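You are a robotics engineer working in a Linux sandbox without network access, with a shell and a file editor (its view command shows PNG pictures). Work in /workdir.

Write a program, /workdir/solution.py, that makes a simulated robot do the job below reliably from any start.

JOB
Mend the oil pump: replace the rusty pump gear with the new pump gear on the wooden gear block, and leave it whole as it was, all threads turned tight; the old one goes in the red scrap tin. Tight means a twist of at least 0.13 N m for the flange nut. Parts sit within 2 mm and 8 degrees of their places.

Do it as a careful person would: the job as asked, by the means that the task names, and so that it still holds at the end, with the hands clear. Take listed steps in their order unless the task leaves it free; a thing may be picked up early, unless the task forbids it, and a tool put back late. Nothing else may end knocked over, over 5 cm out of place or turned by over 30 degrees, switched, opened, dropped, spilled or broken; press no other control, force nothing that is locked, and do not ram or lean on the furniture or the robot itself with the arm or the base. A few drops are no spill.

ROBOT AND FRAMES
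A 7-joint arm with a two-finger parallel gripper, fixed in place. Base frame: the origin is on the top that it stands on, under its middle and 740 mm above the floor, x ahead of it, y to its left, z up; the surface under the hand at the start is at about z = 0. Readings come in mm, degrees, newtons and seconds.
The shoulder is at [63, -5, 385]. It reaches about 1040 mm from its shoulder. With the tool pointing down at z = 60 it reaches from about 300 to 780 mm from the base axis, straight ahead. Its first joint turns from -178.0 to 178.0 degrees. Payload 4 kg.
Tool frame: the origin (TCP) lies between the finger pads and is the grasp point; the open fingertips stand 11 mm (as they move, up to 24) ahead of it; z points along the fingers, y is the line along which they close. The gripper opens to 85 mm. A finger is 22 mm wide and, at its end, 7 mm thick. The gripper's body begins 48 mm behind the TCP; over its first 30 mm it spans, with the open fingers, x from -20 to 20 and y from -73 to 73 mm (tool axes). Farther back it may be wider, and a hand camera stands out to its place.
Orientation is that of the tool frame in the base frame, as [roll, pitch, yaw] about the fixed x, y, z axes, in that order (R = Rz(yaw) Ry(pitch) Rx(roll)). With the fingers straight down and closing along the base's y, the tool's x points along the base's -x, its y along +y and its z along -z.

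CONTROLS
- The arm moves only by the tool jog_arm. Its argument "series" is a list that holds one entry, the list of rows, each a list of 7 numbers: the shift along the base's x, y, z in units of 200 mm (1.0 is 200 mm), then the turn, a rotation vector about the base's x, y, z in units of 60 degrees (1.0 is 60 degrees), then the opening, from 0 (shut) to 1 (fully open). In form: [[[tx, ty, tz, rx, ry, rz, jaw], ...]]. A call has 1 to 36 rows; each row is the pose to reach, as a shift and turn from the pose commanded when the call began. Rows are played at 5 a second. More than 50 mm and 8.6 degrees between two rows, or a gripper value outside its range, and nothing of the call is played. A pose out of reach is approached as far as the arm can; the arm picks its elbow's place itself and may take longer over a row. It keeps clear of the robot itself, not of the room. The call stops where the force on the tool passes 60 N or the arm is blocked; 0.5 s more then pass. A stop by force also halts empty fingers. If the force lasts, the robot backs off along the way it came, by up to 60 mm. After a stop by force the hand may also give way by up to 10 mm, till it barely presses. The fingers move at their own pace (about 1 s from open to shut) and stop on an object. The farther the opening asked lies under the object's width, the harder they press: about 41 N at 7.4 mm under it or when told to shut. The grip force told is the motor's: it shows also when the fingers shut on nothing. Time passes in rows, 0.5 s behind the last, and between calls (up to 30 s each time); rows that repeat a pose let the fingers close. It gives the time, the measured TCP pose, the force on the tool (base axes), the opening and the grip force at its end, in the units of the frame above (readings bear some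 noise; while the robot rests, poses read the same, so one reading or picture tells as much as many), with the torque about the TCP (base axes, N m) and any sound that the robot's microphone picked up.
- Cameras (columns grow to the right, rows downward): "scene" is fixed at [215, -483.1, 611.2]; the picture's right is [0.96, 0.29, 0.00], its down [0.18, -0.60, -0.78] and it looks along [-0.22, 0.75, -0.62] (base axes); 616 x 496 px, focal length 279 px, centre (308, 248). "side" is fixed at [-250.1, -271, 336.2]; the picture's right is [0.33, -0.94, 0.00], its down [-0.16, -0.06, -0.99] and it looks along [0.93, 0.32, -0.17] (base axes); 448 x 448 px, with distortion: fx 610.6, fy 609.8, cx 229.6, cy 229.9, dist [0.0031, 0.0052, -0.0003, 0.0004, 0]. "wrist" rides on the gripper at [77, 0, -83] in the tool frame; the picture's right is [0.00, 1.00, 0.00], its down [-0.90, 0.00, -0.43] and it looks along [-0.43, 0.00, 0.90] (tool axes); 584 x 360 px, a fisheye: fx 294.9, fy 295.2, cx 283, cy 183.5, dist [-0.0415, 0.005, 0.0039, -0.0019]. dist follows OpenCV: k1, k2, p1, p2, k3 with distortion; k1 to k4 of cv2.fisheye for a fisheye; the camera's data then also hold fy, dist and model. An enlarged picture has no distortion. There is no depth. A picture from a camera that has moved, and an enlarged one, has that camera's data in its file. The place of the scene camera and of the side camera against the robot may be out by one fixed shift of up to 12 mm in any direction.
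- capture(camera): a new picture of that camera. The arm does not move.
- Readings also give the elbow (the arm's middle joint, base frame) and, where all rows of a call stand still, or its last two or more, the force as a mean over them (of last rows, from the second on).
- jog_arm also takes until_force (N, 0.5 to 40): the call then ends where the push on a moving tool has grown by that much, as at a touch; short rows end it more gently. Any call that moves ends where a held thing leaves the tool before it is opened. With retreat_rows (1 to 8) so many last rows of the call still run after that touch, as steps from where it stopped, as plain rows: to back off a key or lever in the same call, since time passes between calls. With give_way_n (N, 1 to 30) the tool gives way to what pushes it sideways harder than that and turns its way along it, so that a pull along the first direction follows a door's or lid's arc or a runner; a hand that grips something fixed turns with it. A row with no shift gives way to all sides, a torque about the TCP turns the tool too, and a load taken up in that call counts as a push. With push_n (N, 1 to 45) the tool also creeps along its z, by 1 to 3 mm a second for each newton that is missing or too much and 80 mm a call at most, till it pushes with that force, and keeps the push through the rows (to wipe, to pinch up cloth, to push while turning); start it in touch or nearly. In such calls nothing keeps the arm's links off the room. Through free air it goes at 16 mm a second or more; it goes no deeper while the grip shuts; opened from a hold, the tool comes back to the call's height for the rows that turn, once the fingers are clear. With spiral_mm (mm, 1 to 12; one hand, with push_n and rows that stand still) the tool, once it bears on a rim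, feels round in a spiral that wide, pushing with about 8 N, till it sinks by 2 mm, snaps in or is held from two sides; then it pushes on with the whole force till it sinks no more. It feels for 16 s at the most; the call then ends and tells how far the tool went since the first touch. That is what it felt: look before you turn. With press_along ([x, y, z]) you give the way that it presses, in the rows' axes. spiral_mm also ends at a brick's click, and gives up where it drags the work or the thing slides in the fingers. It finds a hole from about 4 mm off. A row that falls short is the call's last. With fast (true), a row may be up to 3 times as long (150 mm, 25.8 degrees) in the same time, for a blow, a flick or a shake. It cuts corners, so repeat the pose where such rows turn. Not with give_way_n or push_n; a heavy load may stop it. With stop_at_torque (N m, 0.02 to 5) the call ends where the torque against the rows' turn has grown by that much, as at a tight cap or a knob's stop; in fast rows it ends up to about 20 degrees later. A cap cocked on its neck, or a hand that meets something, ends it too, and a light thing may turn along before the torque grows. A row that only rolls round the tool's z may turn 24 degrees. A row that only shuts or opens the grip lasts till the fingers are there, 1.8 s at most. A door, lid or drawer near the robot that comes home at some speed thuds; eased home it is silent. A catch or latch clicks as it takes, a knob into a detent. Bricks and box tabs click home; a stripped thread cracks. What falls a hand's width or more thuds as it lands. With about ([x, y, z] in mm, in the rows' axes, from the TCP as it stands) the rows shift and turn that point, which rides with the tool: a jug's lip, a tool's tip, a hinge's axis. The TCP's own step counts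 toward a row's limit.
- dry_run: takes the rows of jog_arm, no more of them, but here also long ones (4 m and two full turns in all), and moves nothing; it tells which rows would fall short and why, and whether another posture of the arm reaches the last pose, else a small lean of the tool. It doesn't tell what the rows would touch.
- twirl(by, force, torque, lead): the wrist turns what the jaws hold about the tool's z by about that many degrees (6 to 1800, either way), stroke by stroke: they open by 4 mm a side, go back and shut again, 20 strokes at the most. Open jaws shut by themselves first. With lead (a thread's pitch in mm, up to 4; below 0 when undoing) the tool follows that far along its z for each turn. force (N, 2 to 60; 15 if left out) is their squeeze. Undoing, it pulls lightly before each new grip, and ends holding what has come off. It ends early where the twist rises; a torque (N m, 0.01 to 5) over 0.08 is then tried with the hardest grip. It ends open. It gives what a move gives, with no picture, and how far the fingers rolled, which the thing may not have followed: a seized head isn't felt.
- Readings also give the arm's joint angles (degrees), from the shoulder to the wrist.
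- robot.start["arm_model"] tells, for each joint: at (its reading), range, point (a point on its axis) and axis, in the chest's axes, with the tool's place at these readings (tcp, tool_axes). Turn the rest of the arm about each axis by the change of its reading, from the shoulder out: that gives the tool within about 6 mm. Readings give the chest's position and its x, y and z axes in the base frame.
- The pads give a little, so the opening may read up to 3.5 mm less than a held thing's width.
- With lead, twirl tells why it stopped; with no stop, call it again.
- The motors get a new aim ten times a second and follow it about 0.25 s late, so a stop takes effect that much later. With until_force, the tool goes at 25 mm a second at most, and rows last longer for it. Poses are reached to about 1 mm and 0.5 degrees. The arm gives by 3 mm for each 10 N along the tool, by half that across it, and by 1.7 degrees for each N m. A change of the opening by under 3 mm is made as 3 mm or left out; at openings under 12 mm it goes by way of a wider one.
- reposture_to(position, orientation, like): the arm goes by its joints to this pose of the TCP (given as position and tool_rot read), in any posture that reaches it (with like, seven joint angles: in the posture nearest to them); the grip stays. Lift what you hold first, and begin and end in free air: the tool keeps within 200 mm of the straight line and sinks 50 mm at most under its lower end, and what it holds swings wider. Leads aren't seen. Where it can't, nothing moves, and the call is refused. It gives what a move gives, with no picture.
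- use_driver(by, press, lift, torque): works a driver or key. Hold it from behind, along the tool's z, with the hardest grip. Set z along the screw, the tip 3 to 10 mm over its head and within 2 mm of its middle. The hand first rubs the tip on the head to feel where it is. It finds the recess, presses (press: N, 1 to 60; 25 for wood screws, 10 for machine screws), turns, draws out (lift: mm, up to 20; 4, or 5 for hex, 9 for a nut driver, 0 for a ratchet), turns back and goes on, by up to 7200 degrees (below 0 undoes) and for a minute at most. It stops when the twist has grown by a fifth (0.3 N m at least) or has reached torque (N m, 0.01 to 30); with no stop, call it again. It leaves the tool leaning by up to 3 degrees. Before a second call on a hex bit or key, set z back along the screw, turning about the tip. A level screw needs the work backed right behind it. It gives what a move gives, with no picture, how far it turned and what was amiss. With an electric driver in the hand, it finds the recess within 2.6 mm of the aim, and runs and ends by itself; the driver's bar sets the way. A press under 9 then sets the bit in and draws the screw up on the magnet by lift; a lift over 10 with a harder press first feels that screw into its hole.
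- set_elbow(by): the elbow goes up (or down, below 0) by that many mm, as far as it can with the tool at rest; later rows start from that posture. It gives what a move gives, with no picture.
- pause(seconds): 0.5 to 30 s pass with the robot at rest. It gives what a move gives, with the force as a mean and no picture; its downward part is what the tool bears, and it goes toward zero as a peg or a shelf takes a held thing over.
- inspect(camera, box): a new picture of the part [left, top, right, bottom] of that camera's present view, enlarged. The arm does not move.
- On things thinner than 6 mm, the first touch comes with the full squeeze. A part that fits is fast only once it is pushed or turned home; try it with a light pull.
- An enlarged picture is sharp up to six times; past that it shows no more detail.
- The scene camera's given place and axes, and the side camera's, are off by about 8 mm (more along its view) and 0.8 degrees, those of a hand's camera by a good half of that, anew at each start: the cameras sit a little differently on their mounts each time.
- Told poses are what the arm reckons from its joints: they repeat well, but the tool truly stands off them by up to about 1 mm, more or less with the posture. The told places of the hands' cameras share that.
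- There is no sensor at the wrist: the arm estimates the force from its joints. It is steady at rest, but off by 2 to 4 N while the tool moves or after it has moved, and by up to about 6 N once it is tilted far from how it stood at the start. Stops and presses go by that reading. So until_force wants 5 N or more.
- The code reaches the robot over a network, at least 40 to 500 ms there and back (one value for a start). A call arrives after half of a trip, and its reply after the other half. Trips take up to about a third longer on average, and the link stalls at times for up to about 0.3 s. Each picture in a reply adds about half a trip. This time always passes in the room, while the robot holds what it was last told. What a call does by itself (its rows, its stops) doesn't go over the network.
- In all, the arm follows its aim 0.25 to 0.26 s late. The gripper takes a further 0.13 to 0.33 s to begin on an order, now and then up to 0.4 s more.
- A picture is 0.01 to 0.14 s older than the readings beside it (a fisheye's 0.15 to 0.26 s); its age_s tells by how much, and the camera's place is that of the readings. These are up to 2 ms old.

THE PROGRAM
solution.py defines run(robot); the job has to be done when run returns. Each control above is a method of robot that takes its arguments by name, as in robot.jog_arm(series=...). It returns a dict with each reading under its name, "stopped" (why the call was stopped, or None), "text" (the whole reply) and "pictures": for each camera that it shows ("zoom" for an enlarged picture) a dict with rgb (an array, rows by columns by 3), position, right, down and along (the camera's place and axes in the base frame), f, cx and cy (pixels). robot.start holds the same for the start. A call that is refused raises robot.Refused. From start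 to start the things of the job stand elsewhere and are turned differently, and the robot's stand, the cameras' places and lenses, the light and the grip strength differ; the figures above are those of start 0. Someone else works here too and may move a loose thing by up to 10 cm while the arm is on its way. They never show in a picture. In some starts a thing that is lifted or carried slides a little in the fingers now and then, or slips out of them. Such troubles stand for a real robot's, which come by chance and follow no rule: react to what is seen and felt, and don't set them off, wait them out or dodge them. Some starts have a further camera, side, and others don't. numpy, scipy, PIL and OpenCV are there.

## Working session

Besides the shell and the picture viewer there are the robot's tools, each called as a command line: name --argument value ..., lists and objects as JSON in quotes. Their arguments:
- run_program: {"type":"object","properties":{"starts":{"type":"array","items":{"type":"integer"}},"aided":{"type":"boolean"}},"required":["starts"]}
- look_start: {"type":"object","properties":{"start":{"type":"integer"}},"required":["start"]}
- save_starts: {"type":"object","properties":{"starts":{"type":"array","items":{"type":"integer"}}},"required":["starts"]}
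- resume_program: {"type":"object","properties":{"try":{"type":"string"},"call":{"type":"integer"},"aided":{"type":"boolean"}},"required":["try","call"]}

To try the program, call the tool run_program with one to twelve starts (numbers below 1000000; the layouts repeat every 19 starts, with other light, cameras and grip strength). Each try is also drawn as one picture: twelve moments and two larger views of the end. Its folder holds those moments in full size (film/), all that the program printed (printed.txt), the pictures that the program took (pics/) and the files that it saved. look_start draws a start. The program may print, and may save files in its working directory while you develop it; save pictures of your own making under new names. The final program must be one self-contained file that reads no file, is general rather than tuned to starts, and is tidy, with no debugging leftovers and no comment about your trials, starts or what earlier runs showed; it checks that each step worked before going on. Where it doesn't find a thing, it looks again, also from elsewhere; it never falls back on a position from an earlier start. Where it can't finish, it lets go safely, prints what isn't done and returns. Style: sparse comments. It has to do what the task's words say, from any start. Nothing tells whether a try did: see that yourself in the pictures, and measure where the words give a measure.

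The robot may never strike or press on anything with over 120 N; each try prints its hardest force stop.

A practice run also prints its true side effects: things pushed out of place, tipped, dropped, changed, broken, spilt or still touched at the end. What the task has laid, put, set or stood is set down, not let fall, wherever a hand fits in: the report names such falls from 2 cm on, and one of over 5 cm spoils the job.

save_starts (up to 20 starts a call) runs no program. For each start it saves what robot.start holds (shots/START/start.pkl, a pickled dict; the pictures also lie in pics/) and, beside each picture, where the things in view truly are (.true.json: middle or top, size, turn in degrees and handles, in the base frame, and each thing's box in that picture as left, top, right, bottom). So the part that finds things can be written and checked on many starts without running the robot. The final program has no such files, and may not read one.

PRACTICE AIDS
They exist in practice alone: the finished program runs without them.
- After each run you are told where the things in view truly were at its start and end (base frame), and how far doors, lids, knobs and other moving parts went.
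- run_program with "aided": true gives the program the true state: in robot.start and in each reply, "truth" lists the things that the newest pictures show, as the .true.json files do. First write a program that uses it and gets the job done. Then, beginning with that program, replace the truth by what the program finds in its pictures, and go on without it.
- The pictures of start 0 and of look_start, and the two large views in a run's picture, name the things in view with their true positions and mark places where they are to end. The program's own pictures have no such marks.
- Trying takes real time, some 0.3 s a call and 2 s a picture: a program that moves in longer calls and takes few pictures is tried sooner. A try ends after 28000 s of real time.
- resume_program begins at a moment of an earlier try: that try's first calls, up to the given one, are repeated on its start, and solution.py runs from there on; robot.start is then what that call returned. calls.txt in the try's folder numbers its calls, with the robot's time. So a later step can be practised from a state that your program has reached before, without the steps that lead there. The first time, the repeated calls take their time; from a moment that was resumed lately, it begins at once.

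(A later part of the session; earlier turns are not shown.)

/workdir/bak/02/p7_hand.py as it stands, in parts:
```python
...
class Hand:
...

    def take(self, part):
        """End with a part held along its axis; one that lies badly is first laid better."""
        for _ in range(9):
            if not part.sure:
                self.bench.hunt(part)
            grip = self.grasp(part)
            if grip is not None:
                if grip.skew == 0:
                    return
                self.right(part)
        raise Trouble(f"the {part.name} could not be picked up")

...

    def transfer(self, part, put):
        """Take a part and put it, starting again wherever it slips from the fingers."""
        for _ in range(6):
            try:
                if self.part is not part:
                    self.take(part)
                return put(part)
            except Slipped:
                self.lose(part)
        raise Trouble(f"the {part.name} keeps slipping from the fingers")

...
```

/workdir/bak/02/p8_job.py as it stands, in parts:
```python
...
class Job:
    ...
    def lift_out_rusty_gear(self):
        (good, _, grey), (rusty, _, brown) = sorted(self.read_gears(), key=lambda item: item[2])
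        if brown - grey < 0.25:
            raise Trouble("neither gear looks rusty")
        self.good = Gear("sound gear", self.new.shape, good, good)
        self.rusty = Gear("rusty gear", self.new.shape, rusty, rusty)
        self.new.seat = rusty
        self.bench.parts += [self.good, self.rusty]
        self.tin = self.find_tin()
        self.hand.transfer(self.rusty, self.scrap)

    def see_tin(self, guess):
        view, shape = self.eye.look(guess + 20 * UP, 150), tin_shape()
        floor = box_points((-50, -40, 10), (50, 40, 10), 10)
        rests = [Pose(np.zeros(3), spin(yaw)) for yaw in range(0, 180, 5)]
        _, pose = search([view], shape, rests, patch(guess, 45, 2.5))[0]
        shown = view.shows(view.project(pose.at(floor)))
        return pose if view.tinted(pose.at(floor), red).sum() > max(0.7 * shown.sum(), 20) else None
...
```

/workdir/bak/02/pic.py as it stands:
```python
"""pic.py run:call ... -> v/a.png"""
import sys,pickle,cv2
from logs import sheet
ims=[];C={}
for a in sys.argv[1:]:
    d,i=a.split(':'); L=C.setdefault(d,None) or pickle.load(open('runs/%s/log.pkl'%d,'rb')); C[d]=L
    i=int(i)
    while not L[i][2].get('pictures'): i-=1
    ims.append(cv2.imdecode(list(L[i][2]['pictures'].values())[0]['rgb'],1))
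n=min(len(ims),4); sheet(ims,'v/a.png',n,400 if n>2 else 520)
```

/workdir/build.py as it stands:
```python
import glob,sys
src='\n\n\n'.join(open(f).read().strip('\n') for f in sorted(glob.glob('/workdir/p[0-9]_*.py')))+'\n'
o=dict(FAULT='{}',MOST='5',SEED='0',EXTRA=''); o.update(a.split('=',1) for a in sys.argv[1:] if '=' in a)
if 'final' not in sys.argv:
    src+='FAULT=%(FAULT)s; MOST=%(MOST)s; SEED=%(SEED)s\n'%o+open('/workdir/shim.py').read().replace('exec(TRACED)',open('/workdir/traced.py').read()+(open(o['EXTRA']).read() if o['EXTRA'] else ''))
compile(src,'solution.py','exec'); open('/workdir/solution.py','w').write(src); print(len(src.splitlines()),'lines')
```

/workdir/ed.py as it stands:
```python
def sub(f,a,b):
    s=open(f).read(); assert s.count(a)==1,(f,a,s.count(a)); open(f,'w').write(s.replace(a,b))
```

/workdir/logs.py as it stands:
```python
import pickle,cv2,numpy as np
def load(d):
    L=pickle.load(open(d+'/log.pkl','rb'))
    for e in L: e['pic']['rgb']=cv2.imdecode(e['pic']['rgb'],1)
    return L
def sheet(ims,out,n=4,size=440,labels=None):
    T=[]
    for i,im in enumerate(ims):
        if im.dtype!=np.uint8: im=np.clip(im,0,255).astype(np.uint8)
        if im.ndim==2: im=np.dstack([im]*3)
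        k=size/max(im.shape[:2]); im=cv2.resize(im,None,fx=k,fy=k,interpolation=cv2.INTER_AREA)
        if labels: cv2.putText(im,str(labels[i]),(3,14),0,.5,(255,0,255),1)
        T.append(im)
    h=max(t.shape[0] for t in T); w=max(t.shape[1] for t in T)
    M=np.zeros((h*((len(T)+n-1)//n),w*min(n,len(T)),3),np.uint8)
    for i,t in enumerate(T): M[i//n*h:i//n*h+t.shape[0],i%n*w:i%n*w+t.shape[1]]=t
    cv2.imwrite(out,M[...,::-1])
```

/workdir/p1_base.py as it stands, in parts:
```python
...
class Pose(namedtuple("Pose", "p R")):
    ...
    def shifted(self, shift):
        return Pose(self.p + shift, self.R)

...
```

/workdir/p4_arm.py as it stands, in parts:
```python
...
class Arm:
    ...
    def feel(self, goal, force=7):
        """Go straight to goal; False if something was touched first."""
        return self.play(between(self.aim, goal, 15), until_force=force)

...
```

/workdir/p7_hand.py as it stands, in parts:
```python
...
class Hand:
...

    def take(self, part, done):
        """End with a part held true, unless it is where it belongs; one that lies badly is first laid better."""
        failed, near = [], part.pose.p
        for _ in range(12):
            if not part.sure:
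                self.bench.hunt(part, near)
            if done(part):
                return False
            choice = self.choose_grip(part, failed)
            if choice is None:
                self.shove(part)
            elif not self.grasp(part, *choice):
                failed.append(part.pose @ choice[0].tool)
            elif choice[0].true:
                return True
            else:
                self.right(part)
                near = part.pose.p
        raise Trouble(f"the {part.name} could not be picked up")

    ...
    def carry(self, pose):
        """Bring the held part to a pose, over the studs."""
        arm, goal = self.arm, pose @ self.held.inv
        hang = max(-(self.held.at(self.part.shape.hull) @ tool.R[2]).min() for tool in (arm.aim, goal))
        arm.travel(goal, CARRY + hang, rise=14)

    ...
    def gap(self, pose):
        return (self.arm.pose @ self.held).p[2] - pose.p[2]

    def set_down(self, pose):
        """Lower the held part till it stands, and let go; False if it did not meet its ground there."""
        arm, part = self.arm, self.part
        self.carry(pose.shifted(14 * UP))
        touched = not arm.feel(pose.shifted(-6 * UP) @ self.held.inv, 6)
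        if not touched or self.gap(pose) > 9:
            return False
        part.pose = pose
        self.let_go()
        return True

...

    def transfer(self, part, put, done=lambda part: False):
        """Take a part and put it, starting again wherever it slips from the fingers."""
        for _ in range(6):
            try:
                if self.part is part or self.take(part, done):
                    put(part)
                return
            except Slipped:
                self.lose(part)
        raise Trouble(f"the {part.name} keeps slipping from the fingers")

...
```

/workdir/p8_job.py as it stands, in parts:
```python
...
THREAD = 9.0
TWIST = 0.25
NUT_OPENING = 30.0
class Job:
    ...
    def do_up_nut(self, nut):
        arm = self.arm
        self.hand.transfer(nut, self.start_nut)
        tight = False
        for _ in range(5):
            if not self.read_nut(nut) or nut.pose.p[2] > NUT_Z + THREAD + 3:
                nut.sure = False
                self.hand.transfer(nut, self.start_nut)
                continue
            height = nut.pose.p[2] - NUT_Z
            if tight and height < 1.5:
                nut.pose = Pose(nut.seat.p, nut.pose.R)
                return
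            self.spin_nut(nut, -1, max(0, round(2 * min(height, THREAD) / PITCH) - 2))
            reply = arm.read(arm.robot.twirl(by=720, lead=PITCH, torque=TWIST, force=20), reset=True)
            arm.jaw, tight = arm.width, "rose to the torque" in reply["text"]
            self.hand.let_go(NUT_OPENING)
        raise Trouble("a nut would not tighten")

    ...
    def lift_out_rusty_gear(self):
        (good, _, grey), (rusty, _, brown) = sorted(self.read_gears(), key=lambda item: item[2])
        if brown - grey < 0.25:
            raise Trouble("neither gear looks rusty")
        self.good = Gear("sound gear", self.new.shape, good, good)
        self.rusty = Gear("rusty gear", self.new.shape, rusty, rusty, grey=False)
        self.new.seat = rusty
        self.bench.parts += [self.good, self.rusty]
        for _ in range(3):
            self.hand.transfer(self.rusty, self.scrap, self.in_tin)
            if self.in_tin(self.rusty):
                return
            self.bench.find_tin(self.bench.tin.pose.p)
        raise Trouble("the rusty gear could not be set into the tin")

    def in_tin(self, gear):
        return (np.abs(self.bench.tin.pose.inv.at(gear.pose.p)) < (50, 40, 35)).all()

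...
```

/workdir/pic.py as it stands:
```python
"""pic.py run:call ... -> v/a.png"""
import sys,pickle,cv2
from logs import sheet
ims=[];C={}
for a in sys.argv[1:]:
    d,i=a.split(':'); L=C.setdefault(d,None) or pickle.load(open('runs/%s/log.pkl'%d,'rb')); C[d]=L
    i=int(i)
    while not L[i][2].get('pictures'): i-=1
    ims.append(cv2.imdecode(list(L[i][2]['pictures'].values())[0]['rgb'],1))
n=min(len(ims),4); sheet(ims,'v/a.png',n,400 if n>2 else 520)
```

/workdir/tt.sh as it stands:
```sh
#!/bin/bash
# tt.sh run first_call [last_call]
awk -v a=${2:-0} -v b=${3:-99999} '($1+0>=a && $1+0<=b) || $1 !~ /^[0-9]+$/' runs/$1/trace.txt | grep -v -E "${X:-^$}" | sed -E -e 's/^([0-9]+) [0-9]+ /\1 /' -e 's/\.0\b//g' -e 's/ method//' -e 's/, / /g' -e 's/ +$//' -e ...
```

```bash
cd /workdir; grep -h 'set_down.*False' runs/01[678]*/trace.txt | head; cat > e1.py <<'EOF'
from ed import sub
f='p8_job.py'
sub(f,'TWIST = 0.25','TWIST = 0.3')
sub(f,'tight and height < 1.5','tight and height < 2.5')
sub(f,'''            self.hand.transfer(self.rusty, self.scrap, self.in_tin)
            if self.in_tin(self.rusty):
                return
''','''            try:
                self.hand.transfer(self.rusty, self.scrap)
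            except Trouble:
                if self.hand.part or not self.in_tin(self.rusty):
                    raise
            if self.in_tin(self.rusty):
                return
''')
f='p7_hand.py'
sub(f,'''    def take(self, part, done):
        """End with a part held true, unless it is where it belongs; one that lies badly is first laid better."""''','''    def take(self, part):
        """End with a part held true; one that lies badly is first laid better."""''')
sub(f,'''            if done(part):
                return False
''','')
sub(f,'''            elif choice[0].true:
                return True
''','''            elif choice[0].true:
                return
''')
sub(f,'''    def transfer(self, part, put, done=lambda part: False):''','''    def transfer(self, part, put):''')
sub(f,'''                if self.part is part or self.take(part, done):
                    put(part)
                return
''','''                if self.part is not part:
                    self.take(part)
                return put(part)
''')
sub(f,'''        self.carry(pose.shifted(14 * UP))
        touched = not arm.feel(pose.shifted(-6 * UP) @ self.held.inv, 6)
        if not touched or self.gap(pose) > 9:
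            return False
''','''        self.carry(pose.shifted(60 * UP))
        tool = pose @ self.held.inv
        touched = not (arm.feel(tool.shifted(12 * UP), 9) and arm.feel(tool.shifted(-6 * UP), 6))
        if not touched or self.gap(pose) > 9:
            return False
''')
EOF
python e1.py; python build.py 'FAULT={"Nut":0.45,"Lid":0.35,"Gear":0.3}' MOST=4 SEED=2
```

```text
1706 lines
```

run_program --starts '[13,14,15,16,17,18,2,3]' --aided true

```text
start 13: the program ran to its end; ended at 622 s after 314 calls; force stops 0; side effects: none; picture: runs/020_start13/film.png
truly, at the start (base frame, mm): pump gear middle [133.0, 506.0, 28.0], turned 117.0 degrees; brass wear plate middle [240.0, 630.0, 55.0], turned -90.0 degrees; pump cover middle [240.0, 630.0, 69.0], turned -90.0 degrees; flange nut middle [240.0, 686.0, 82.0], turned -90.0 degrees; flange nut middle [240.0, 574.0, 82.0], turned -90.0 degrees; scrap top [373.0, 466.0, 4.0], turned -97.0 degrees; wooden gear block middle [210.0, 460.0, 13.0], turned -90.0 degrees; distance sleeve middle [190.0, 340.0, 15.0], turned 20.0 degrees; yellow-ringed gear middle [190.0, 255.0, 18.0], turned 9.0 degrees; black lock washer middle [275.0, 340.0, 19.0], turned 53.0 degrees; needle bearing middle [275.0, 255.0, 22.0], turned -79.0 degrees; brass synchro ring middle [190.0, 170.0, 20.0], turned -57.0 degrees; left gear board middle [275.0, 255.0, 9.0], turned -90.0 degrees
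truly, at the end (base frame, mm): 
Stopped: the pump cover would not go into its place. Not done: fitting the cover, tightening the first nut, tightening the second nut.

start 14: the program ran to its end; ended at 869 s after 331 calls; force stops 0; side effects: none; picture: runs/020_start14/film.png
truly, at the start (base frame, mm): pump gear middle [635.0, -333.0, 28.0], turned 73.0 degrees; brass wear plate middle [630.0, -240.0, 55.0], turned 180.0 degrees; pump cover middle [630.0, -240.0, 69.0], turned -180.0 degrees; flange nut middle [686.0, -240.0, 82.0], turned -180.0 degrees; flange nut middle [574.0, -240.0, 82.0], turned -180.0 degrees; scrap top [480.0, -357.0, 4.0], turned -179.0 degrees; red-ringed gear middle [255.0, -360.0, 22.0], turned -158.0 degrees; mainshaft nut middle [170.0, -360.0, 16.0], turned 180.0 degrees; needle bearing middle [255.0, -275.0, 22.0], turned -169.0 degrees; grooved shift sleeve middle [170.0, -275.0, 21.0], turned -125.0 degrees; black lock washer middle [340.0, -275.0, 19.0], turned -37.0 degrees; mainshaft leaflet middle [50.0, -539.0, 133.0], turned 180.0 degrees; left gear board middle [255.0, -275.0, 9.0], turned 180.0 degrees; yellow-ringed gear middle [255.0, -190.0, 18.0], turned -81.0 degrees; brass synchro ring middle [170.0, -190.0, 20.0], turned -147.0 degrees; distance sleeve middle [340.0, -190.0, 15.0], turned -70.0 degrees
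truly, at the end (base frame, mm): pump gear middle [612.0, -240.0, 42.0], turned 126.0 degrees; brass wear plate middle [630.0, -241.0, 55.0], turned 180.0 degrees; pump cover middle [630.0, -240.0, 69.0], turned -180.0 degrees; flange nut middle [686.0, -240.0, 82.0], turned -24.0 degrees; flange nut middle [574.0, -240.0, 82.0], turned -21.0 degrees; rusty pump gear middle [480.0, -358.0, 32.0], turned -179.0 degrees; scrap top [480.0, -358.0, 4.0], turned -179.0 degrees; wooden gear block middle [460.0, -210.0, 13.0], turned 180.0 degrees; red scrap tin middle [480.0, -358.0, 18.0], turned -179.0 degrees; black lock washer middle [340.0, -275.0, 19.0], turned -37.0 degrees; distance sleeve middle [340.0, -190.0, 15.0], turned -70.0 degrees; oil pump leaflet middle [572.0, -544.0, 133.0], turned -178.0 degrees; ribbed wooden rest middle [840.0, -275.0, 8.0], turned 180.0 degrees; needle bearing middle [255.0, -275.0, 22.0], turned -169.0 degrees; yellow-ringed gear middle [255.0, -190.0, 18.0], turned -81.0 degrees; left gear board middle [255.0, -275.0, 9.0], turned 180.0 degrees
The pump is mended.

start 15: the program ran to its end; ended at 616 s after 268 calls; force stops 0; side effects: none; picture: runs/020_start15/film.png
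truly, at the start (base frame, mm): pump gear middle [122.0, 363.0, 22.0], turned -128.0 degrees; brass wear plate middle [240.0, 530.0, 55.0], turned -90.0 degrees; pump cover middle [240.0, 530.0, 69.0], turned -90.0 degrees; flange nut middle [240.0, 586.0, 82.0], turned -90.0 degrees; flange nut middle [240.0, 474.0, 82.0], turned -90.0 degrees; scrap top [322.0, 364.0, 4.0], turned -85.0 degrees; mainshaft leaflet middle [539.0, -50.0, 133.0], turned -90.0 degrees; red-ringed gear middle [360.0, 155.0, 22.0], turned -68.0 degrees; mainshaft nut middle [360.0, 70.0, 16.0], turned -90.0 degrees; needle bearing middle [275.0, 155.0, 22.0], turned -79.0 degrees; black lock washer middle [275.0, 240.0, 19.0], turned 53.0 degrees; left gear board middle [275.0, 155.0, 9.0], turned -90.0 degrees; grooved shift sleeve middle [275.0, 70.0, 21.0], turned -35.0 degrees; red scrap tin middle [322.0, 364.0, 18.0], turned -85.0 degrees
truly, at the end (base frame, mm): pump gear middle [240.0, 548.0, 42.0], turned -90.0 degrees; pump gear middle [122.0, 363.0, 22.0], turned -128.0 degrees; brass wear plate middle [370.0, 531.0, 3.0], turned -90.0 degrees; pump cover middle [70.0, 559.0, 11.0], turned -90.0 degrees; flange nut middle [129.0, 650.0, 6.0], turned 91.0 degrees; flange nut middle [110.0, 451.0, 6.0], turned 90.0 degrees; rusty pump gear middle [243.0, 407.0, 20.0], turned -113.0 degrees; scrap top [324.0, 364.0, 4.0], turned -86.0 degrees; red scrap tin middle [324.0, 364.0, 18.0], turned -86.0 degrees; black lock washer middle [275.0, 240.0, 19.0], turned 53.0 degrees; wooden gear block middle [215.0, 357.0, 13.0], turned -96.0 degrees; red-ringed gear middle [360.0, 155.0, 22.0], turned -68.0 degrees; needle bearing middle [275.0, 155.0, 22.0], turned -79.0 degrees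; distance sleeve middle [190.0, 240.0, 15.0], turned 20.0 degrees; oil pump leaflet middle [549.0, 609.0, 133.0], turned -96.0 degrees; left gear board middle [275.0, 155.0, 9.0], turned -90.0 degrees
Stopped: the rusty gear was not found. Not done: scrapping the rusty gear, fitting the new gear, fitting the wear plate, fitting the cover, tightening the first nut, tightening the second nut.

start 16: the program ran to its end; ended at 1108 s after 526 calls; force stops 0; side effects: none; picture: runs/020_start16/film.png
truly, at the start (base frame, mm): pump gear middle [513.0, 380.0, 28.0], turned -155.0 degrees; brass wear plate middle [615.0, 276.0, 55.0], turned -135.0 degrees; pump cover middle [615.0, 276.0, 69.0], turned -135.0 degrees; flange nut middle [655.0, 315.0, 82.0], turned -135.0 degrees; flange nut middle [576.0, 236.0, 82.0], turned -135.0 degrees; scrap top [596.0, 83.0, 4.0], turned -171.0 degrees
truly, at the end (base frame, mm): pump gear middle [603.0, 263.0, 42.0], turned -153.0 degrees; brass wear plate middle [616.0, 276.0, 55.0], turned -135.0 degrees; pump cover middle [616.0, 276.0, 69.0], turned -135.0 degrees; flange nut middle [655.0, 315.0, 82.0], turned 18.0 degrees; flange nut middle [576.0, 236.0, 82.0], turned -2.0 degrees; rusty pump gear middle [596.0, 84.0, 32.0], turned -135.0 degrees; scrap top [596.0, 83.0, 4.0], turned -171.0 degrees; wooden gear block middle [474.0, 177.0, 13.0], turned -135.0 degrees; red scrap tin middle [596.0, 83.0, 18.0], turned -171.0 degrees; black lock washer middle [435.0, 46.0, 19.0], turned 8.0 degrees; distance sleeve middle [375.0, 106.0, 15.0], turned -25.0 degrees; ribbed wooden rest middle [789.0, 399.0, 8.0], turned -135.0 degrees; oil pump leaflet middle [903.0, 100.0, 133.0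], turned -134.0 degrees; needle bearing middle [375.0, -14.0, 22.0], turned -124.0 degrees; yellow-ringed gear middle [315.0, 46.0, 18.0], turned -36.0 degrees; left gear board middle [375.0, -14.0, 9.0], turned -135.0 degrees
The pump is mended.

start 17: the program ran to its end; ended at 445 s after 218 calls; force stops 0; side effects: none; picture: runs/020_start17/film.png
truly, at the start (base frame, mm): pump gear middle [372.0, 85.0, 28.0], turned 130.0 degrees; brass wear plate middle [270.0, 240.0, 55.0], turned 0.0 degrees; pump cover middle [270.0, 240.0, 69.0], turned 0.0 degrees; flange nut middle [214.0, 240.0, 82.0], turned 0.0 degrees; flange nut middle [326.0, 240.0, 82.0], turned 0.0 degrees; scrap top [414.0, 343.0, 4.0], turned -13.0 degrees; oil pump leaflet middle [280.0, 542.0, 133.0], turned -4.0 degrees; red scrap tin middle [414.0, 343.0, 18.0], turned -13.0 degrees; wooden gear block middle [440.0, 210.0, 13.0], turned 0.0 degrees; ribbed wooden rest middle [60.0, 275.0, 8.0], turned 0.0 degrees; black lock washer middle [560.0, 275.0, 19.0], turned 143.0 degrees
truly, at the end (base frame, mm): pump gear middle [372.0, 85.0, 28.0], turned 130.0 degrees; brass wear plate middle [270.0, 240.0, 55.0], turned 0.0 degrees; pump cover middle [270.0, 240.0, 69.0], turned 0.0 degrees; flange nut middle [190.0, 401.0, 9.0], turned -87.0 degrees; flange nut middle [291.0, 350.0, 6.0], turned 179.0 degrees; scrap top [414.0, 343.0, 4.0], turned -13.0 degrees; oil pump leaflet middle [280.0, 542.0, 133.0], turned -4.0 degrees; ribbed wooden rest middle [60.0, 275.0, 8.0], turned 0.0 degrees; red scrap tin middle [414.0, 343.0, 18.0], turned -13.0 degrees; wooden gear block middle [440.0, 210.0, 13.0], turned 0.0 degrees; black lock washer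 middle [560.0, 275.0, 19.0], turned 143.0 degrees
Stopped: the arm was stopped on its way. Not done: taking off the second nut, taking off the cover, taking off the wear plate, scrapping the rusty gear, fitting the new gear, fitting the wear plate, fitting the cover, tightening the first nut, tightening the second nut.
The hand is not clear: the arm was stopped on its way.

start 18: the program ran to its end; ended at 893 s after 550 calls; force stops 0; side effects: op gear on the floor; picture: runs/020_start18/film.png
truly, at the start (base frame, mm): pump gear middle [297.0, 55.0, 28.0], turned 136.0 degrees; brass wear plate middle [270.0, 190.0, 55.0], turned 0.0 degrees; pump cover middle [270.0, 190.0, 69.0], turned 0.0 degrees; flange nut middle [214.0, 190.0, 82.0], turned 0.0 degrees; flange nut middle [326.0, 190.0, 82.0], turned 0.0 degrees; scrap top [435.0, 290.0, 4.0], turned 0.0 degrees; distance sleeve middle [560.0, 140.0, 15.0], turned 110.0 degrees; black lock washer middle [560.0, 225.0, 19.0], turned 143.0 degrees; wooden gear block middle [440.0, 160.0, 13.0], turned 0.0 degrees; yellow-ringed gear middle [645.0, 140.0, 18.0], turned 99.0 degrees; needle bearing middle [645.0, 225.0, 22.0], turned 11.0 degrees; left gear board middle [645.0, 225.0, 9.0], turned 0.0 degrees; red scrap tin middle [435.0, 290.0, 18.0], turned 0.0 degrees; red-ringed gear middle [645.0, 310.0, 22.0], turned 22.0 degrees; brass synchro ring middle [730.0, 140.0, 20.0], turned 33.0 degrees; grooved shift sleeve middle [730.0, 225.0, 21.0], turned 55.0 degrees
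truly, at the end (base frame, mm): pump gear middle [252.0, 190.0, 42.0], turned 0.0 degrees; pump gear middle [1156.0, -2094.0, -720.0], turned 20.0 degrees; brass wear plate middle [490.0, 50.0, 3.0], turned 0.0 degrees; pump cover middle [390.0, -21.0, 11.0], turned 0.0 degrees; flange nut middle [210.0, 300.0, 6.0], turned 175.0 degrees; flange nut middle [380.0, 79.0, 6.0], turned 150.0 degrees; rusty pump gear middle [436.0, 291.0, 32.0], turned 14.0 degrees; scrap top [435.0, 290.0, 4.0], turned 0.0 degrees; distance sleeve middle [560.0, 140.0, 15.0], turned 110.0 degrees; black lock washer middle [560.0, 225.0, 19.0], turned 143.0 degrees; wooden gear block middle [440.0, 160.0, 13.0], turned 0.0 degrees; yellow-ringed gear middle [645.0, 140.0, 18.0], turned 99.0 degrees; needle bearing middle [645.0, 225.0, 22.0], turned 11.0 degrees; left gear board middle [645.0, 225.0, 9.0], turned 0.0 degrees; red scrap tin middle [435.0, 290.0, 18.0], turned 0.0 degrees; brass synchro ring middle [730.0, 140.0, 20.0], turned 33.0 degrees
Stopped: the new gear was not found. Not done: fitting the new gear, fitting the wear plate, fitting the cover, tightening the first nut, tightening the second nut.

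start 2: the program ran to its end; ended at 772 s after 363 calls; force stops 0; side effects: none; picture: runs/020_start2/film.png
truly, at the start (base frame, mm): pump gear middle [428.0, 302.0, 28.0], turned -159.0 degrees; brass wear plate middle [615.0, 276.0, 55.0], turned -135.0 degrees; pump cover middle [615.0, 276.0, 69.0], turned -135.0 degrees; flange nut middle [655.0, 315.0, 82.0], turned -135.0 degrees; flange nut middle [576.0, 236.0, 82.0], turned -135.0 degrees; scrap top [557.0, 104.0, 4.0], turned 40.0 degrees; wooden gear block middle [474.0, 177.0, 13.0], turned -135.0 degrees; red scrap tin middle [557.0, 104.0, 18.0], turned 40.0 degrees; black lock washer middle [435.0, 46.0, 19.0], turned 8.0 degrees; distance sleeve middle [375.0, 106.0, 15.0], turned -25.0 degrees; needle bearing middle [375.0, -14.0, 22.0], turned -124.0 degrees; yellow-ringed gear middle [315.0, 46.0, 18.0], turned -36.0 degrees; left gear board middle [375.0, -14.0, 9.0], turned -135.0 degrees; red-ringed gear middle [435.0, -74.0, 22.0], turned -113.0 degrees; grooved shift sleeve middle [315.0, -74.0, 21.0], turned -80.0 degrees; brass synchro ring middle [255.0, -14.0, 20.0], turned -102.0 degrees
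truly, at the end (base frame, mm): pump gear middle [628.0, 288.0, 42.0], turned -135.0 degrees; pump gear middle [603.0, 264.0, 58.0], turned 97.0 degrees; brass wear plate middle [305.0, 216.0, 3.0], turned -135.0 degrees; pump cover middle [485.0, 416.0, 11.0], turned -135.0 degrees; flange nut middle [584.0, 406.0, 6.0], turned 64.0 degrees; flange nut middle [665.0, 166.0, 6.0], turned 46.0 degrees; rusty pump gear middle [559.0, 105.0, 32.0], turned -131.0 degrees; scrap top [557.0, 104.0, 4.0], turned 40.0 degrees; wooden gear block middle [474.0, 177.0, 13.0], turned -135.0 degrees; red scrap tin middle [557.0, 104.0, 18.0], turned 40.0 degrees; distance sleeve middle [375.0, 105.0, 15.0], turned -25.0 degrees; black lock washer middle [435.0, 45.0, 19.0], turned 8.0 degrees; ribbed wooden rest middle [788.0, 400.0, 8.0], turned -135.0 degrees; yellow-ringed gear middle [315.0, 45.0, 18.0], turned -36.0 degrees; oil pump leaflet middle [871.0, 124.0, 133.0], turned -146.0 degrees; needle bearing middle [375.0, -15.0, 22.0], turned -124.0 degrees
Stopped: the new gear would not go into its place. Not done: fitting the new gear, fitting the wear plate, fitting the cover, tightening the first nut, tightening the second nut.

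start 3: the program ran to its end; ended at 1008 s after 586 calls; force stops 0; side effects: none; picture: runs/020_start3/film.png
truly, at the start (base frame, mm): pump gear middle [224.0, 397.0, 20.0], turned -38.0 degrees; brass wear plate middle [92.0, 361.0, 55.0], turned 45.0 degrees; pump cover middle [92.0, 361.0, 69.0], turned 45.0 degrees; flange nut middle [52.0, 321.0, 82.0], turned 45.0 degrees; flange nut middle [131.0, 400.0, 82.0], turned 45.0 degrees; scrap top [158.0, 538.0, 4.0], turned 46.0 degrees; wooden gear block middle [285.0, 449.0, 13.0], turned 39.0 degrees; distance sleeve middle [332.0, 530.0, 15.0], turned 155.0 degrees; yellow-ringed gear middle [392.0, 591.0, 18.0], turned 144.0 degrees
truly, at the end (base frame, mm): pump gear middle [105.0, 373.0, 42.0], turned -10.0 degrees; brass wear plate middle [92.0, 361.0, 55.0], turned 45.0 degrees; pump cover middle [92.0, 361.0, 69.0], turned 45.0 degrees; flange nut middle [52.0, 321.0, 82.0], turned -167.0 degrees; flange nut middle [131.0, 400.0, 82.0], turned 176.0 degrees; rusty pump gear middle [159.0, 539.0, 32.0], turned 60.0 degrees; scrap top [158.0, 538.0, 4.0], turned 46.0 degrees; ribbed wooden rest middle [-81.0, 237.0, 8.0], turned 45.0 degrees; red scrap tin middle [158.0, 538.0, 18.0], turned 46.0 degrees; oil pump leaflet middle [-83.0, 598.0, 133.0], turned 49.0 degrees; wooden gear block middle [285.0, 449.0, 13.0], turned 39.0 degrees; black lock washer middle [272.0, 590.0, 19.0], turned -172.0 degrees; distance sleeve middle [332.0, 530.0, 15.0], turned 155.0 degrees
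The pump is mended.
```

```bash
cd /workdir; grep -c FAULT runs/020*/trace.txt | tr '\n' ' '; echo; echo == 13; W=170 ./tt.sh 020_start13 255 | tail -42; echo == 17;  W=170 ./tt.sh 020_start17 150 | tail -26
```

```text
runs/020_start13/trace.txt:2 runs/020_start14/trace.txt:0 runs/020_start15/trace.txt:3 runs/020_start16/trace.txt:4 runs/020_start17/trace.txt:2 runs/020_start18/trace.txt:2 runs/020_start2/trace.txt:3 runs/020_start3/trace.txt:4 
== 13
256 read_gears P(239.4 647.7 42 y17.7 l0) 0.67 -0.00 P(239.1 611.7 42 y-1 l0) 0.67 -0.01 0.67 0.67
256 transfer wear plate
257  choose_grip T(39.3 439.7 20.8 y90 l0) True w56 o71
259  confirm True P(40.3 439.8 2.6 y89.4 l0)  0.83
262  insert P(239.3 629.7 54.5 y89.6 l0) 46.00 1.50
264  check_hold [-0.1 -0.1 18.5] lean 0.03 yaw 0.05 0.78 0.78 0.78
266  ! touch  [240 630.3 73.6] w56.0
272 examine P(239.3 629.7 54.5 y89.6 l0) True P(239.7 630 55.2 y89.5 l1)  0.77
272 transfer pump cover
273  choose_grip T(39.3 619.7 23.8 y90 l0) True w56 o71
275  confirm True P(40.2 617 0.3 y88.9 l0)  0.43
278  insert P(239.3 629.7 57 y89.6 l0) 41.00 1.50
280  check_hold [3.5 -0.1 20.6] lean 0.07 yaw 0.30 0.46 0.32 0.46
282  ! touch  [239.6 625.9 94.3] w56.0
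284  check_hold [3.4 -0.1 20.6] lean 0.10 yaw 0.21 0.46 0.46 0.46
286  ! touch  [239.4 626.5 94.5] w56.0
287  ! None  [239.5 626.3 94.2] w56.0 went [0.1 -0.2 -0.2])]
289  check_hold [3.4 -0.1 20.6] lean 0.23 yaw 0.67 0.48 0.48 0.48
291  ! touch  [239.8 623.8 113.3] w56.0
292  ! it sank and bears again or is held from two sides  [237.3 624.4 105.8] w56.0 went [-2.3 0 -7.3])]
293  ! touch  [237.2 624.6 105.8] w56.0
294  ! it sank and bears again or is held from two sides  [237.5 624.3 105.4] w56.0 went [0.3 -0.3 -0.3])]
296  check_hold [3.6 -0.1 20.2] lean 0.86 yaw 0.54 0.44 0.43 0.43
298  ! touch  [238.6 626.5 99] w56.0
299  ! it sank and bears again or is held from two sides  [238.7 627.1 95.3] w56.0 went [-0.2 0.4 -0.9])]
300  ! touch  [239.2 627 95.4] w56.0
301  ! it sank and bears again or is held from two sides  [239 626.4 95.4] w56.0 went [-0.6 -1 0])]
303  check_hold [4 -0.2 20.9] lean 4.38 yaw 0.31 0.46 0.29 0.46
305  ! touch  [238.8 627.5 94.8] w56.0
306  ! it sank and bears again or is held from two sides  [239.4 626.2 95.1] w56.0 went [0.4 -1.2 0.2])]
307  insert raised Trouble('the pump cover would not go into its place')
307 transfer raised Trouble('the pump cover would not go into its place')
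311  ! touch  [39.1 618 24.9] w56.0
313 set_down P(39.3 619.7 0 y89.6 l0) -> True
== 17
165  examine P(216.6 312.4 11.9 y-114.2 l103) True P(216.8 312.3 11 y-120.4 l103) true(220 318 10 y58 l101) 0.66
166  choose_grip T(224.9 325.5 26.3 y59 l30) False w19 o34
168  confirm True P(216.7 312.3 11 y-120.9 l103) true(220 318 10 y58 l101) 0.68
171  right flange nut
173  ! None thud [236.6 371.3 127.2] w36.9
173  FAULT row 16 of 25 T(235.7 366.5 127.3 y81 l20)
173  set_down raised Slipped()
173  right raised Slipped()
173  lose flange nut
175  hunt flange nut [233.3 374.2 8.1]
179  examine P(233.3 374.2 8.1 y95.6 l51) False P(233.3 374.2 8.1 y95.6 l51) true(191 380 6 y-78 l180) true(291 350 6 y179 l0) 0.10
194  tiles [233.3 374.2 8.1] 220.00
194  guesses 5 72 0.68 T(191.8 379.4 11.9 y-139 l5) 0.67 T(191.7 379.4 11.9 y-137 l6) 0.31 P(111.1 474.1 23.3 y-10.1 l93) 0.68
198  examine T(191.8 379.4 11.9 y-139 l5) True T(191.4 379.6 10.9 y-138 l1) true(191 380 6 y-78 l180) 0.61
199  choose_grip T(187.4 375.7 26.3 y42 l30) False w19 o34
201  confirm True T(191.6 379.6 10.9 y-138 l1) true(191 380 6 y-78 l180) 0.55
204  right flange nut
209  ! touch  [200.2 400.7 26.9] w19.8
211  set_down T(190.2 399.6 14.3 y-176 l60) -> True
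211  hunt flange nut [190.2 399.6 14.3]
215  examine T(190.2 399.6 14.3 y-176 l60) True P(196.4 401.3 10.7 y4.3 l99) true(190 401 9 y-87 l99) 0.63
216  choose_grip T(182.6 399.8 26.2 y7 l45) False w19 o34
217  ! the arm was blocked (forearm on something outside)  [169.8 398.8 134.7] w33.8 [('the forearm leant on something up to 65 N' '') ('hardest press of base trunk or ar
217  transfer raised Trouble('the arm was stopped on its way')
217 undo_nut raised Trouble('the arm was stopped on its way')
218  ! the arm was blocked (forearm on something outside)  [175.7 398.6 139.7] w33.8 [('the forearm leant on something up to 68 N' '') ('hardest press of base trunk or ar
```

```bash
cd /workdir && W=170 ./tt.sh 020_start13 135 256 | grep -v -E 'touch|guesses' | head -30; python - <<'EOF'
import pickle
L=pickle.load(open('/workdir/runs/020_start17/log.pkl','rb'))
print(L[217][2]['text'][:1200]); print(L[213][2]['joint angles'],L[214][2].get('joint angles'))
EOF
python pic.py 020_start13:275 020_start13:280 020_start13:303; cp v/a.png v/b.png
```

```text
138  transfer flange nut
144  set_down P(129.3 589.7 0 y30.3 l0) -> True
144 transfer pump cover
145  choose_grip T(239.3 629.7 80.8 y90 l0) True w56 o71
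147  confirm True P(239.7 629.2 57.2 y89.6 l0) true(240 630 69 y-90 l0) 0.82
152  FAULT row 5 of 13 T(171.5 633.2 123.9 y90 l0)
152  set_down raised Slipped()
152  lose pump cover
154  hunt pump cover [137.6 632.8 0.4]
158  examine P(137.6 632.8 0.4 y89.7 l0) True P(144.5 628.8 3.5 y101.4 l1) true(145 630 11 y-78 l180) 0.57
159  choose_grip T(138.4 658.1 27.5 y101 l1) True w56 o71
161  confirm True P(144 628.9 3.3 y101.3 l0) true(145 630 11 y-78 l180) 0.60
170  set_down P(39.3 619.7 0 y89.6 l0) -> True
170 transfer wear plate
171  choose_grip T(239.3 629.7 72.8 y90 l0) True w56 o71
173  confirm True P(239.4 629.4 54.7 y89.6 l0)  0.72
178  ! None thud [38.7 440.1 80.3] w72.3
178  FAULT row 12 of 15 T(39.3 439.7 100.9 y90 l0)
178  set_down raised Slipped()
178  lose wear plate
180  hunt wear plate [38.7 440.1 2.7]
184  examine P(38.7 440.1 2.7 y89.4 l0) True P(33.3 433.8 2.9 y86.6 l1)  0.84
185  choose_grip T(32.9 433.6 21.2 y87 l1) True w56 o71
187  confirm True P(33.2 434 2.9 y86.7 l1)  0.83
192  ! the held thing left the tool  [32.5 434.2 82.3] w25.6
192  set_down raised Slipped()
192  lose wear plate
194  hunt wear plate [32.9 434.3 3.5]
198  examine P(32.9 434.3 3.5 y86.7 l1) True P(33.1 435.4 2.7 y84.3 l1)  0.84
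199  choose_grip T(32.8 435.3 21.1 y84 l1) True w56 o71
time: 442.2
position: [169.8, 398.8, 134.7]
tool_rot: [168.0, -35.6, 27.6]
wrist_force: [0.4, -1.9, -5.1]
torque: [0.38, -0.39, 0.2]
width: 33.8
grasp_force: 0.1
joint angles: [128.5, 50.9, 39.5, 120.4, 23.3, 19.7, -99.0]
elbow: [-140.1, 261.7, 647.0]
joints allow a turn about the tool's z of: [160.0, -320.0]
the forearm leant on something, up to 65 N
chest position: [0.0, -0.1, 384.8]
chest axes: [[1.0, 0.0, 0.0], [0.0, 1.0, 0.0], [0.0, 0.0, 1.0]]
hardest press of base, trunk or arm so far: 64 N
stops so far: 1
stopped in row 20: the arm was blocked (forearm on something outside); the commanded pose is now the measured oneTraceback (most recent call last):
  File "<stdin>", line 3, in <module>
KeyError: 'joint angles'
```

View /workdir/v/b.png

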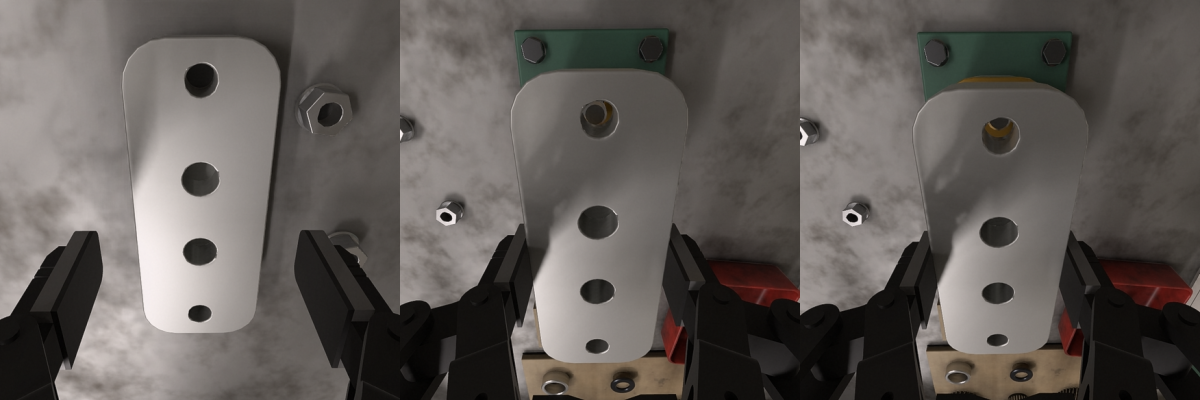

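```bash
cd /workdir && ls runs/020_start17/film | head -20
```

```text
00_0s.png
01_26s.png
02_52s.png
03_89s.png
04_109s.png
05_142s.png
06_168s.png
07_212s.png
08_250s.png
09_312s.png
10_366s.png
11_445s.png
```

```bash
cd /workdir && python - <<'EOF'
import pickle,cv2,numpy as np
L=pickle.load(open('/workdir/runs/020_start17/log.pkl','rb'))
for k in range(200,len(L)):
    e=L[k][2]
    if 'joint angles' in e: print(k,e['position'],e['tool_rot'],e['joint angles'],e['elbow'])
print(L[0][2]['arm_model'])
im=cv2.imread('runs/020_start17/film/11_445s.png'); print(im.shape); cv2.imwrite('v/a.png',im)
EOF
```

```text
200 [174.2, 363.8, 56.4] [-179.9, -29.9, 41.9] [104.7, 56.3, 19.7, 141.2, -13.2, -34.9, -42.1] [-23.8, 341.0, 617.0]
202 [178.9, 367.6, 46.6] [-179.9, -29.9, 41.9] [103.4, 58.0, 19.2, 140.1, -12.7, -35.8, -42.1] [-18.0, 349.0, 606.0]
203 [188.1, 375.3, 26.1] [-179.9, -29.9, 41.9] [101.3, 61.5, 18.5, 137.6, -11.8, -37.2, -42.3] [-6.9, 364.9, 584.2]
204 [187.6, 376.2, 26.6] [180.0, -30.4, 42.0] [102.0, 61.7, 18.7, 137.6, -12.6, -37.5, -42.3] [-11.9, 364.9, 582.1]
207 [200.0, 400.5, 87.1] [178.2, 28.3, 3.9] [49.2, 55.6, -10.5, 93.4, -15.9, 51.8, -40.2] [290.0, 259.0, 623.0]
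208 [200.7, 401.2, 39.1] [178.2, 28.4, 3.9] [49.3, 61.4, -10.4, 92.1, -15.9, 47.5, -38.6] [304.8, 275.9, 586.9]
209 [200.2, 400.7, 26.9] [178.2, 28.3, 3.9] [49.3, 62.8, -10.3, 91.9, -15.9, 46.3, -38.1] [308.0, 280.0, 578.0]
210 [200.1, 400.8, 26.9] [178.2, 28.3, 3.9] [49.3, 62.8, -10.3, 91.9, -15.9, 46.3, -38.1] [308.0, 280.0, 578.0]
211 [216.9, 403.0, 57.7] [178.2, 28.3, 3.9] [48.4, 59.8, -9.8, 90.4, -15.3, 51.1, -38.6] [305.0, 268.0, 598.0]
212 [190.0, 399.3, 130.1] [-180.0, 0.3, 17.1] [72.3, 38.9, 1.0, 111.2, -1.7, 30.0, -52.9] [146.3, 250.0, 711.9]
214 [191.2, 400.0, 130.0] [179.8, 0.1, 127.2] [53.3, 42.7, -27.3, 110.6, 33.6, 34.7, 24.5] [233.8, 224.1, 696.0]
217 [169.8, 398.8, 134.7] [168.0, -35.6, 27.6] [128.5, 50.9, 39.5, 120.4, 23.3, 19.7, -99.0] [-140.1, 261.7, 647.0]
218 [175.7, 398.6, 139.7] [169.1, -35.2, 25.7] [128.8, 50.6, 41.9, 120.6, 17.2, 19.2, -92.9] [-140.0, 260.1, 649.1]
{'at': [54.55, 18.26, -5.23, 94.07, 1.73, 67.75, 119.78], 'range': [[-175.0, 175.0], [-126.0, 126.0], [-175.0, 175.0], [2.0, 145.0], [-175.0, 175.0], [-117.0, 117.0], [-175.0, 175.0]], 'point': [[60.0, 0.0, -128.3], [64.4, -3.1, 0.0], [107.8, 46.9, 199.8], [140.5, 103.8, 399.8], [230.9, 274.4, 321.1], [279.5, 359.6, 280.9], [279.3, 359.7, 113.5]], 'axis': [[0.0, 0.0, 1.0], [-0.8146, 0.58, 0.0], [-0.1817, -0.2553, -0.9496], [-0.8615, 0.507, 0.0286], [-0.4601, -0.8031, 0.3786], [-0.8676, 0.4973, 0.0006], [0.0005, -0.0003, 1.0]], 'slides': [False, False, False, False, False, False, False], 'tcp': [279.2, 359.8, -28.6], 'tool_axes': [[-1.0, 0.0007, 0.0005], [0.0007, 1.0, 0.0003], [-0.0005, 0.0003, -1.0]]}
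(400, 640, 3)
```

View /workdir/v/a.png

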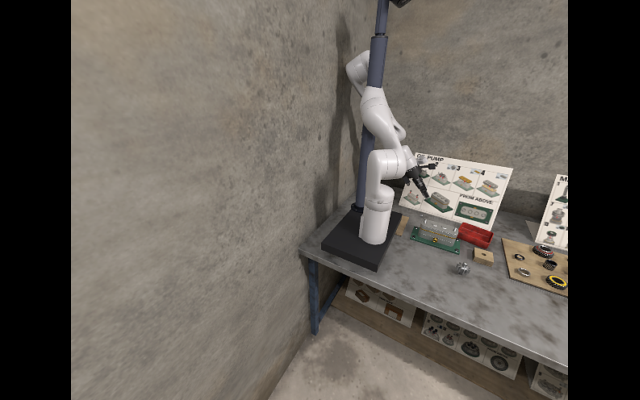

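```bash
cd /workdir && echo == 15; W=160 ./tt.sh 020_start15 170 | grep -v -E 'raised' | head -26; echo == 2; W=150 ./tt.sh 020_start2 285 | grep -v raised | head -40
```

```text
== 15
170  choose_grip T(239.8 530.4 72.8 y90 l0) True w56 o71
172  confirm True P(239.9 530.5 54.6 y89.9 l0) true(240 530 55 y-90 l0) 0.71
179  ! touch  [369.6 530.8 20.3] w55.9
181  set_down P(369.8 530.4 2.5 y89.8 l0) -> True
183 read_gears P(239.8 548.4 42 y18 l0) 0.75 -0.01 P(239.7 512.4 42 y-0.1 l0) 0.64 0.75 0.75 0.64
183 transfer rusty gear
184  choose_grip T(239.7 512.4 79.3 y72 l0) True w13 o28
186  confirm True P(239.9 512.4 42 y-0 l0) true(240 512 42 y-72 l0) 0.60
193  FAULT row 3 of 12 T(195.6 414.8 165.3 y55 l0)
193  lose rusty gear
195  hunt rusty gear [162.5 421.1 28]
199  examine P(162.5 421.1 28 y-16.5 l0) False P(162.5 421.1 28 y-16.5 l0) true(243 407 20 y-113 l90) 0.00
214  tiles [162.5 421.1 28] 220.00
214  guesses 5 60 0.00 P(226.9 634.4 25.1 y130.6 l56) 0.00 P(259.2 315.1 39.7 y-66.2 l52) 0.00 P(41.2 605.2 34.5 y-168.7 l55) 0.00
214  guesses 5 60 0.25 P(244.4 425.8 5.4 y-166.3 l95) 0.18 P(289.3 413.5 45.5 y-128.3 l103) 0.15 P(221.9 451.9 50.7 y179.6 l91) 0.25
214  guesses 5 414 0.00 P(226.8 633.8 26.1 y0.3 l56) 0.00 P(260.1 311.3 34.6 y7.2 l52) 0.00 P(34.1 596.5 24.8 y42 l56) 0.00
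214  guesses 5 414 0.20 P(211 447.8 17.4 y2.1 l77) 0.17 P(240.5 426.4 17.6 y-0.8 l92) 0.16 P(289.9 415 51.1 y-1.6 l98) 0.20
229  tiles [239.8 530.4 0] 330.00
229  guesses 5 60 0.00 P(70.4 285.9 19.2 y-93 l48) 0.00 P(217.5 319.7 35 y-87.2 l52) 0.00 P(119.3 305 22.3 y-70.4 l57) 0.00
229  guesses 5 60 0.20 P(283.2 395.1 27.6 y122.8 l96) 0.00 P(299.6 460.4 6.3 y85.1 l88) 0.00 P(224 462.5 78.2 y15.1 l3) 0.20
229  guesses 5 414 0.00 P(69.7 284.5 17.4 y11.7 l48) 0.00 P(235 319.2 34.6 y-2.9 l53) 0.00 P(122.5 309.1 30 y1.3 l52) 0.00
229  guesses 5 414 0.21 P(283.1 397.6 28.3 y-141.2 l96) 0.00 P(298.8 463.3 17 y164.8 l93) 0.00 P(226.6 483.2 96.9 y9.1 l67) 0.21
244  tiles [7.5 477.1 0] 330.00
244  guesses 5 60 0.18 P(346.3 483.6 12 y35.2 l48) 0.18 P(343.2 485 15.4 y-0.2 l47) 0.10 P(268.3 318.9 47.9 y-58.2 l59) 0.18
244  guesses 5 60 0.30 P(352.2 403.6 37.1 y38.9 l45) 0.16 P(217.7 453.4 52.1 y166.8 l92) 0.12 P(192.8 531.3 51.8 y176.6 l89) 0.30
248  examine P(352.2 403.6 37.1 y38.9 l45) False P(162.5 421.1 28 y-16.5 l0)  0.19
== 2
286  FAULT row 2 of 20 T(409 252.4 74.6 y65 l45)
286  lose new gear
288  hunt new gear [425.1 285.4 20.5]
292  examine P(425.1 285.4 20.5 y-23.2 l87) False P(425.1 285.4 20.5 y-23.2 l87) true(454 272 20 y-161 l90) 0.21
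307  tiles [425.1 285.4 20.5] 220.00
307  guesses 5 60 0.36 P(454.2 271.7 20.6 y-161.3 l90) 0.15 P(469.8 453.4 20.5 y-140.8 l88) 0.14 P(536.4 435.6 31.6 y73.5 l60) 0.36
311  examine P(454.2 271.7 20.6 y-161.3 l90) True P(454.1 271.7 20.3 y19.3 l90) true(454 272 20 y-161 l90) 0.43
312  choose_grip T(451.8 261 31.2 y79 l45) False w41 o56
314  confirm True P(453.9 271.5 20.2 y19 l90) true(454 272 20 y-161 l90) 0.55
317  right new gear
321  ! touch  [492 310.1 36.2] w45.2
323  set_down P(495.3 305.4 22 y-55.4 l53) -> True
323  hunt new gear [495.3 305.4 22]
327  examine P(495.3 305.4 22 y-55.4 l53) True P(495.2 305.4 22.1 y3.7 l53) true(495 306 22 y101 l53) 0.38
328  choose_grip T(470.7 288.2 44.3 y33 l53) True w13 o28
330  confirm True P(495.1 305.5 22.1 y5.7 l53) true(495 306 22 y101 l53) 0.38
333  insert P(602.5 262.7 42 y26.9 l0) 44 2
335  check_hold [0.8 0.4 37.4] lean 0.46 yaw 17.37 0.49 0.49 0.49
337  ! touch  [603.3 263.6 99] w12.8
339  check_hold [-1.2 0.3 37.8] lean 5.85 yaw 17.77 0.47 0.33 0.47
341  ! touch  [600 260.6 99.4] w12.8
342  ! None  [601.8 263.3 97.5] w12.8 went [1.7 2.8 -1.3])]
343  ! touch  [602.2 263.7 97.3] w12.8
344  ! it sank and bears again or is held from two sides  [605.5 266.9 96.2] w12.8 went [2.8 2.6 -0.8])]
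346  check_hold [-1.8 0.1 32.1] lean 18.69 yaw 19.54 0.31 0.12 0.31
348  ! touch  [598 259.1 79.1] w12.8
349  ! it sank and bears again or is held from two sides  [599.1 259.6 79.5] w12.8 went [1 0.6 0.5])]
351  check_hold [-1.7 0 32] lean 18.57 yaw 19.49 0.36 0.33 0.33
353  ! touch  [598.1 258.9 78.9] w12.8
354  ! it sank and bears again or is held from two sides  [599.4 259.2 79.3] w12.8 went [1 0.7 0.6])]
356  check_hold [-1.7 0 31.9] lean 18.54 yaw 19.66 0.35 0.34 0.34
358  ! touch  [598.3 258.8 78.8] w12.8
359  ! None  [599.6 258.7 79.3] w12.8 went [1.2 -0.2 0.5])]
362  FAULT row 5 of 11 T(557.2 290.2 159.2 y46 l18)
```

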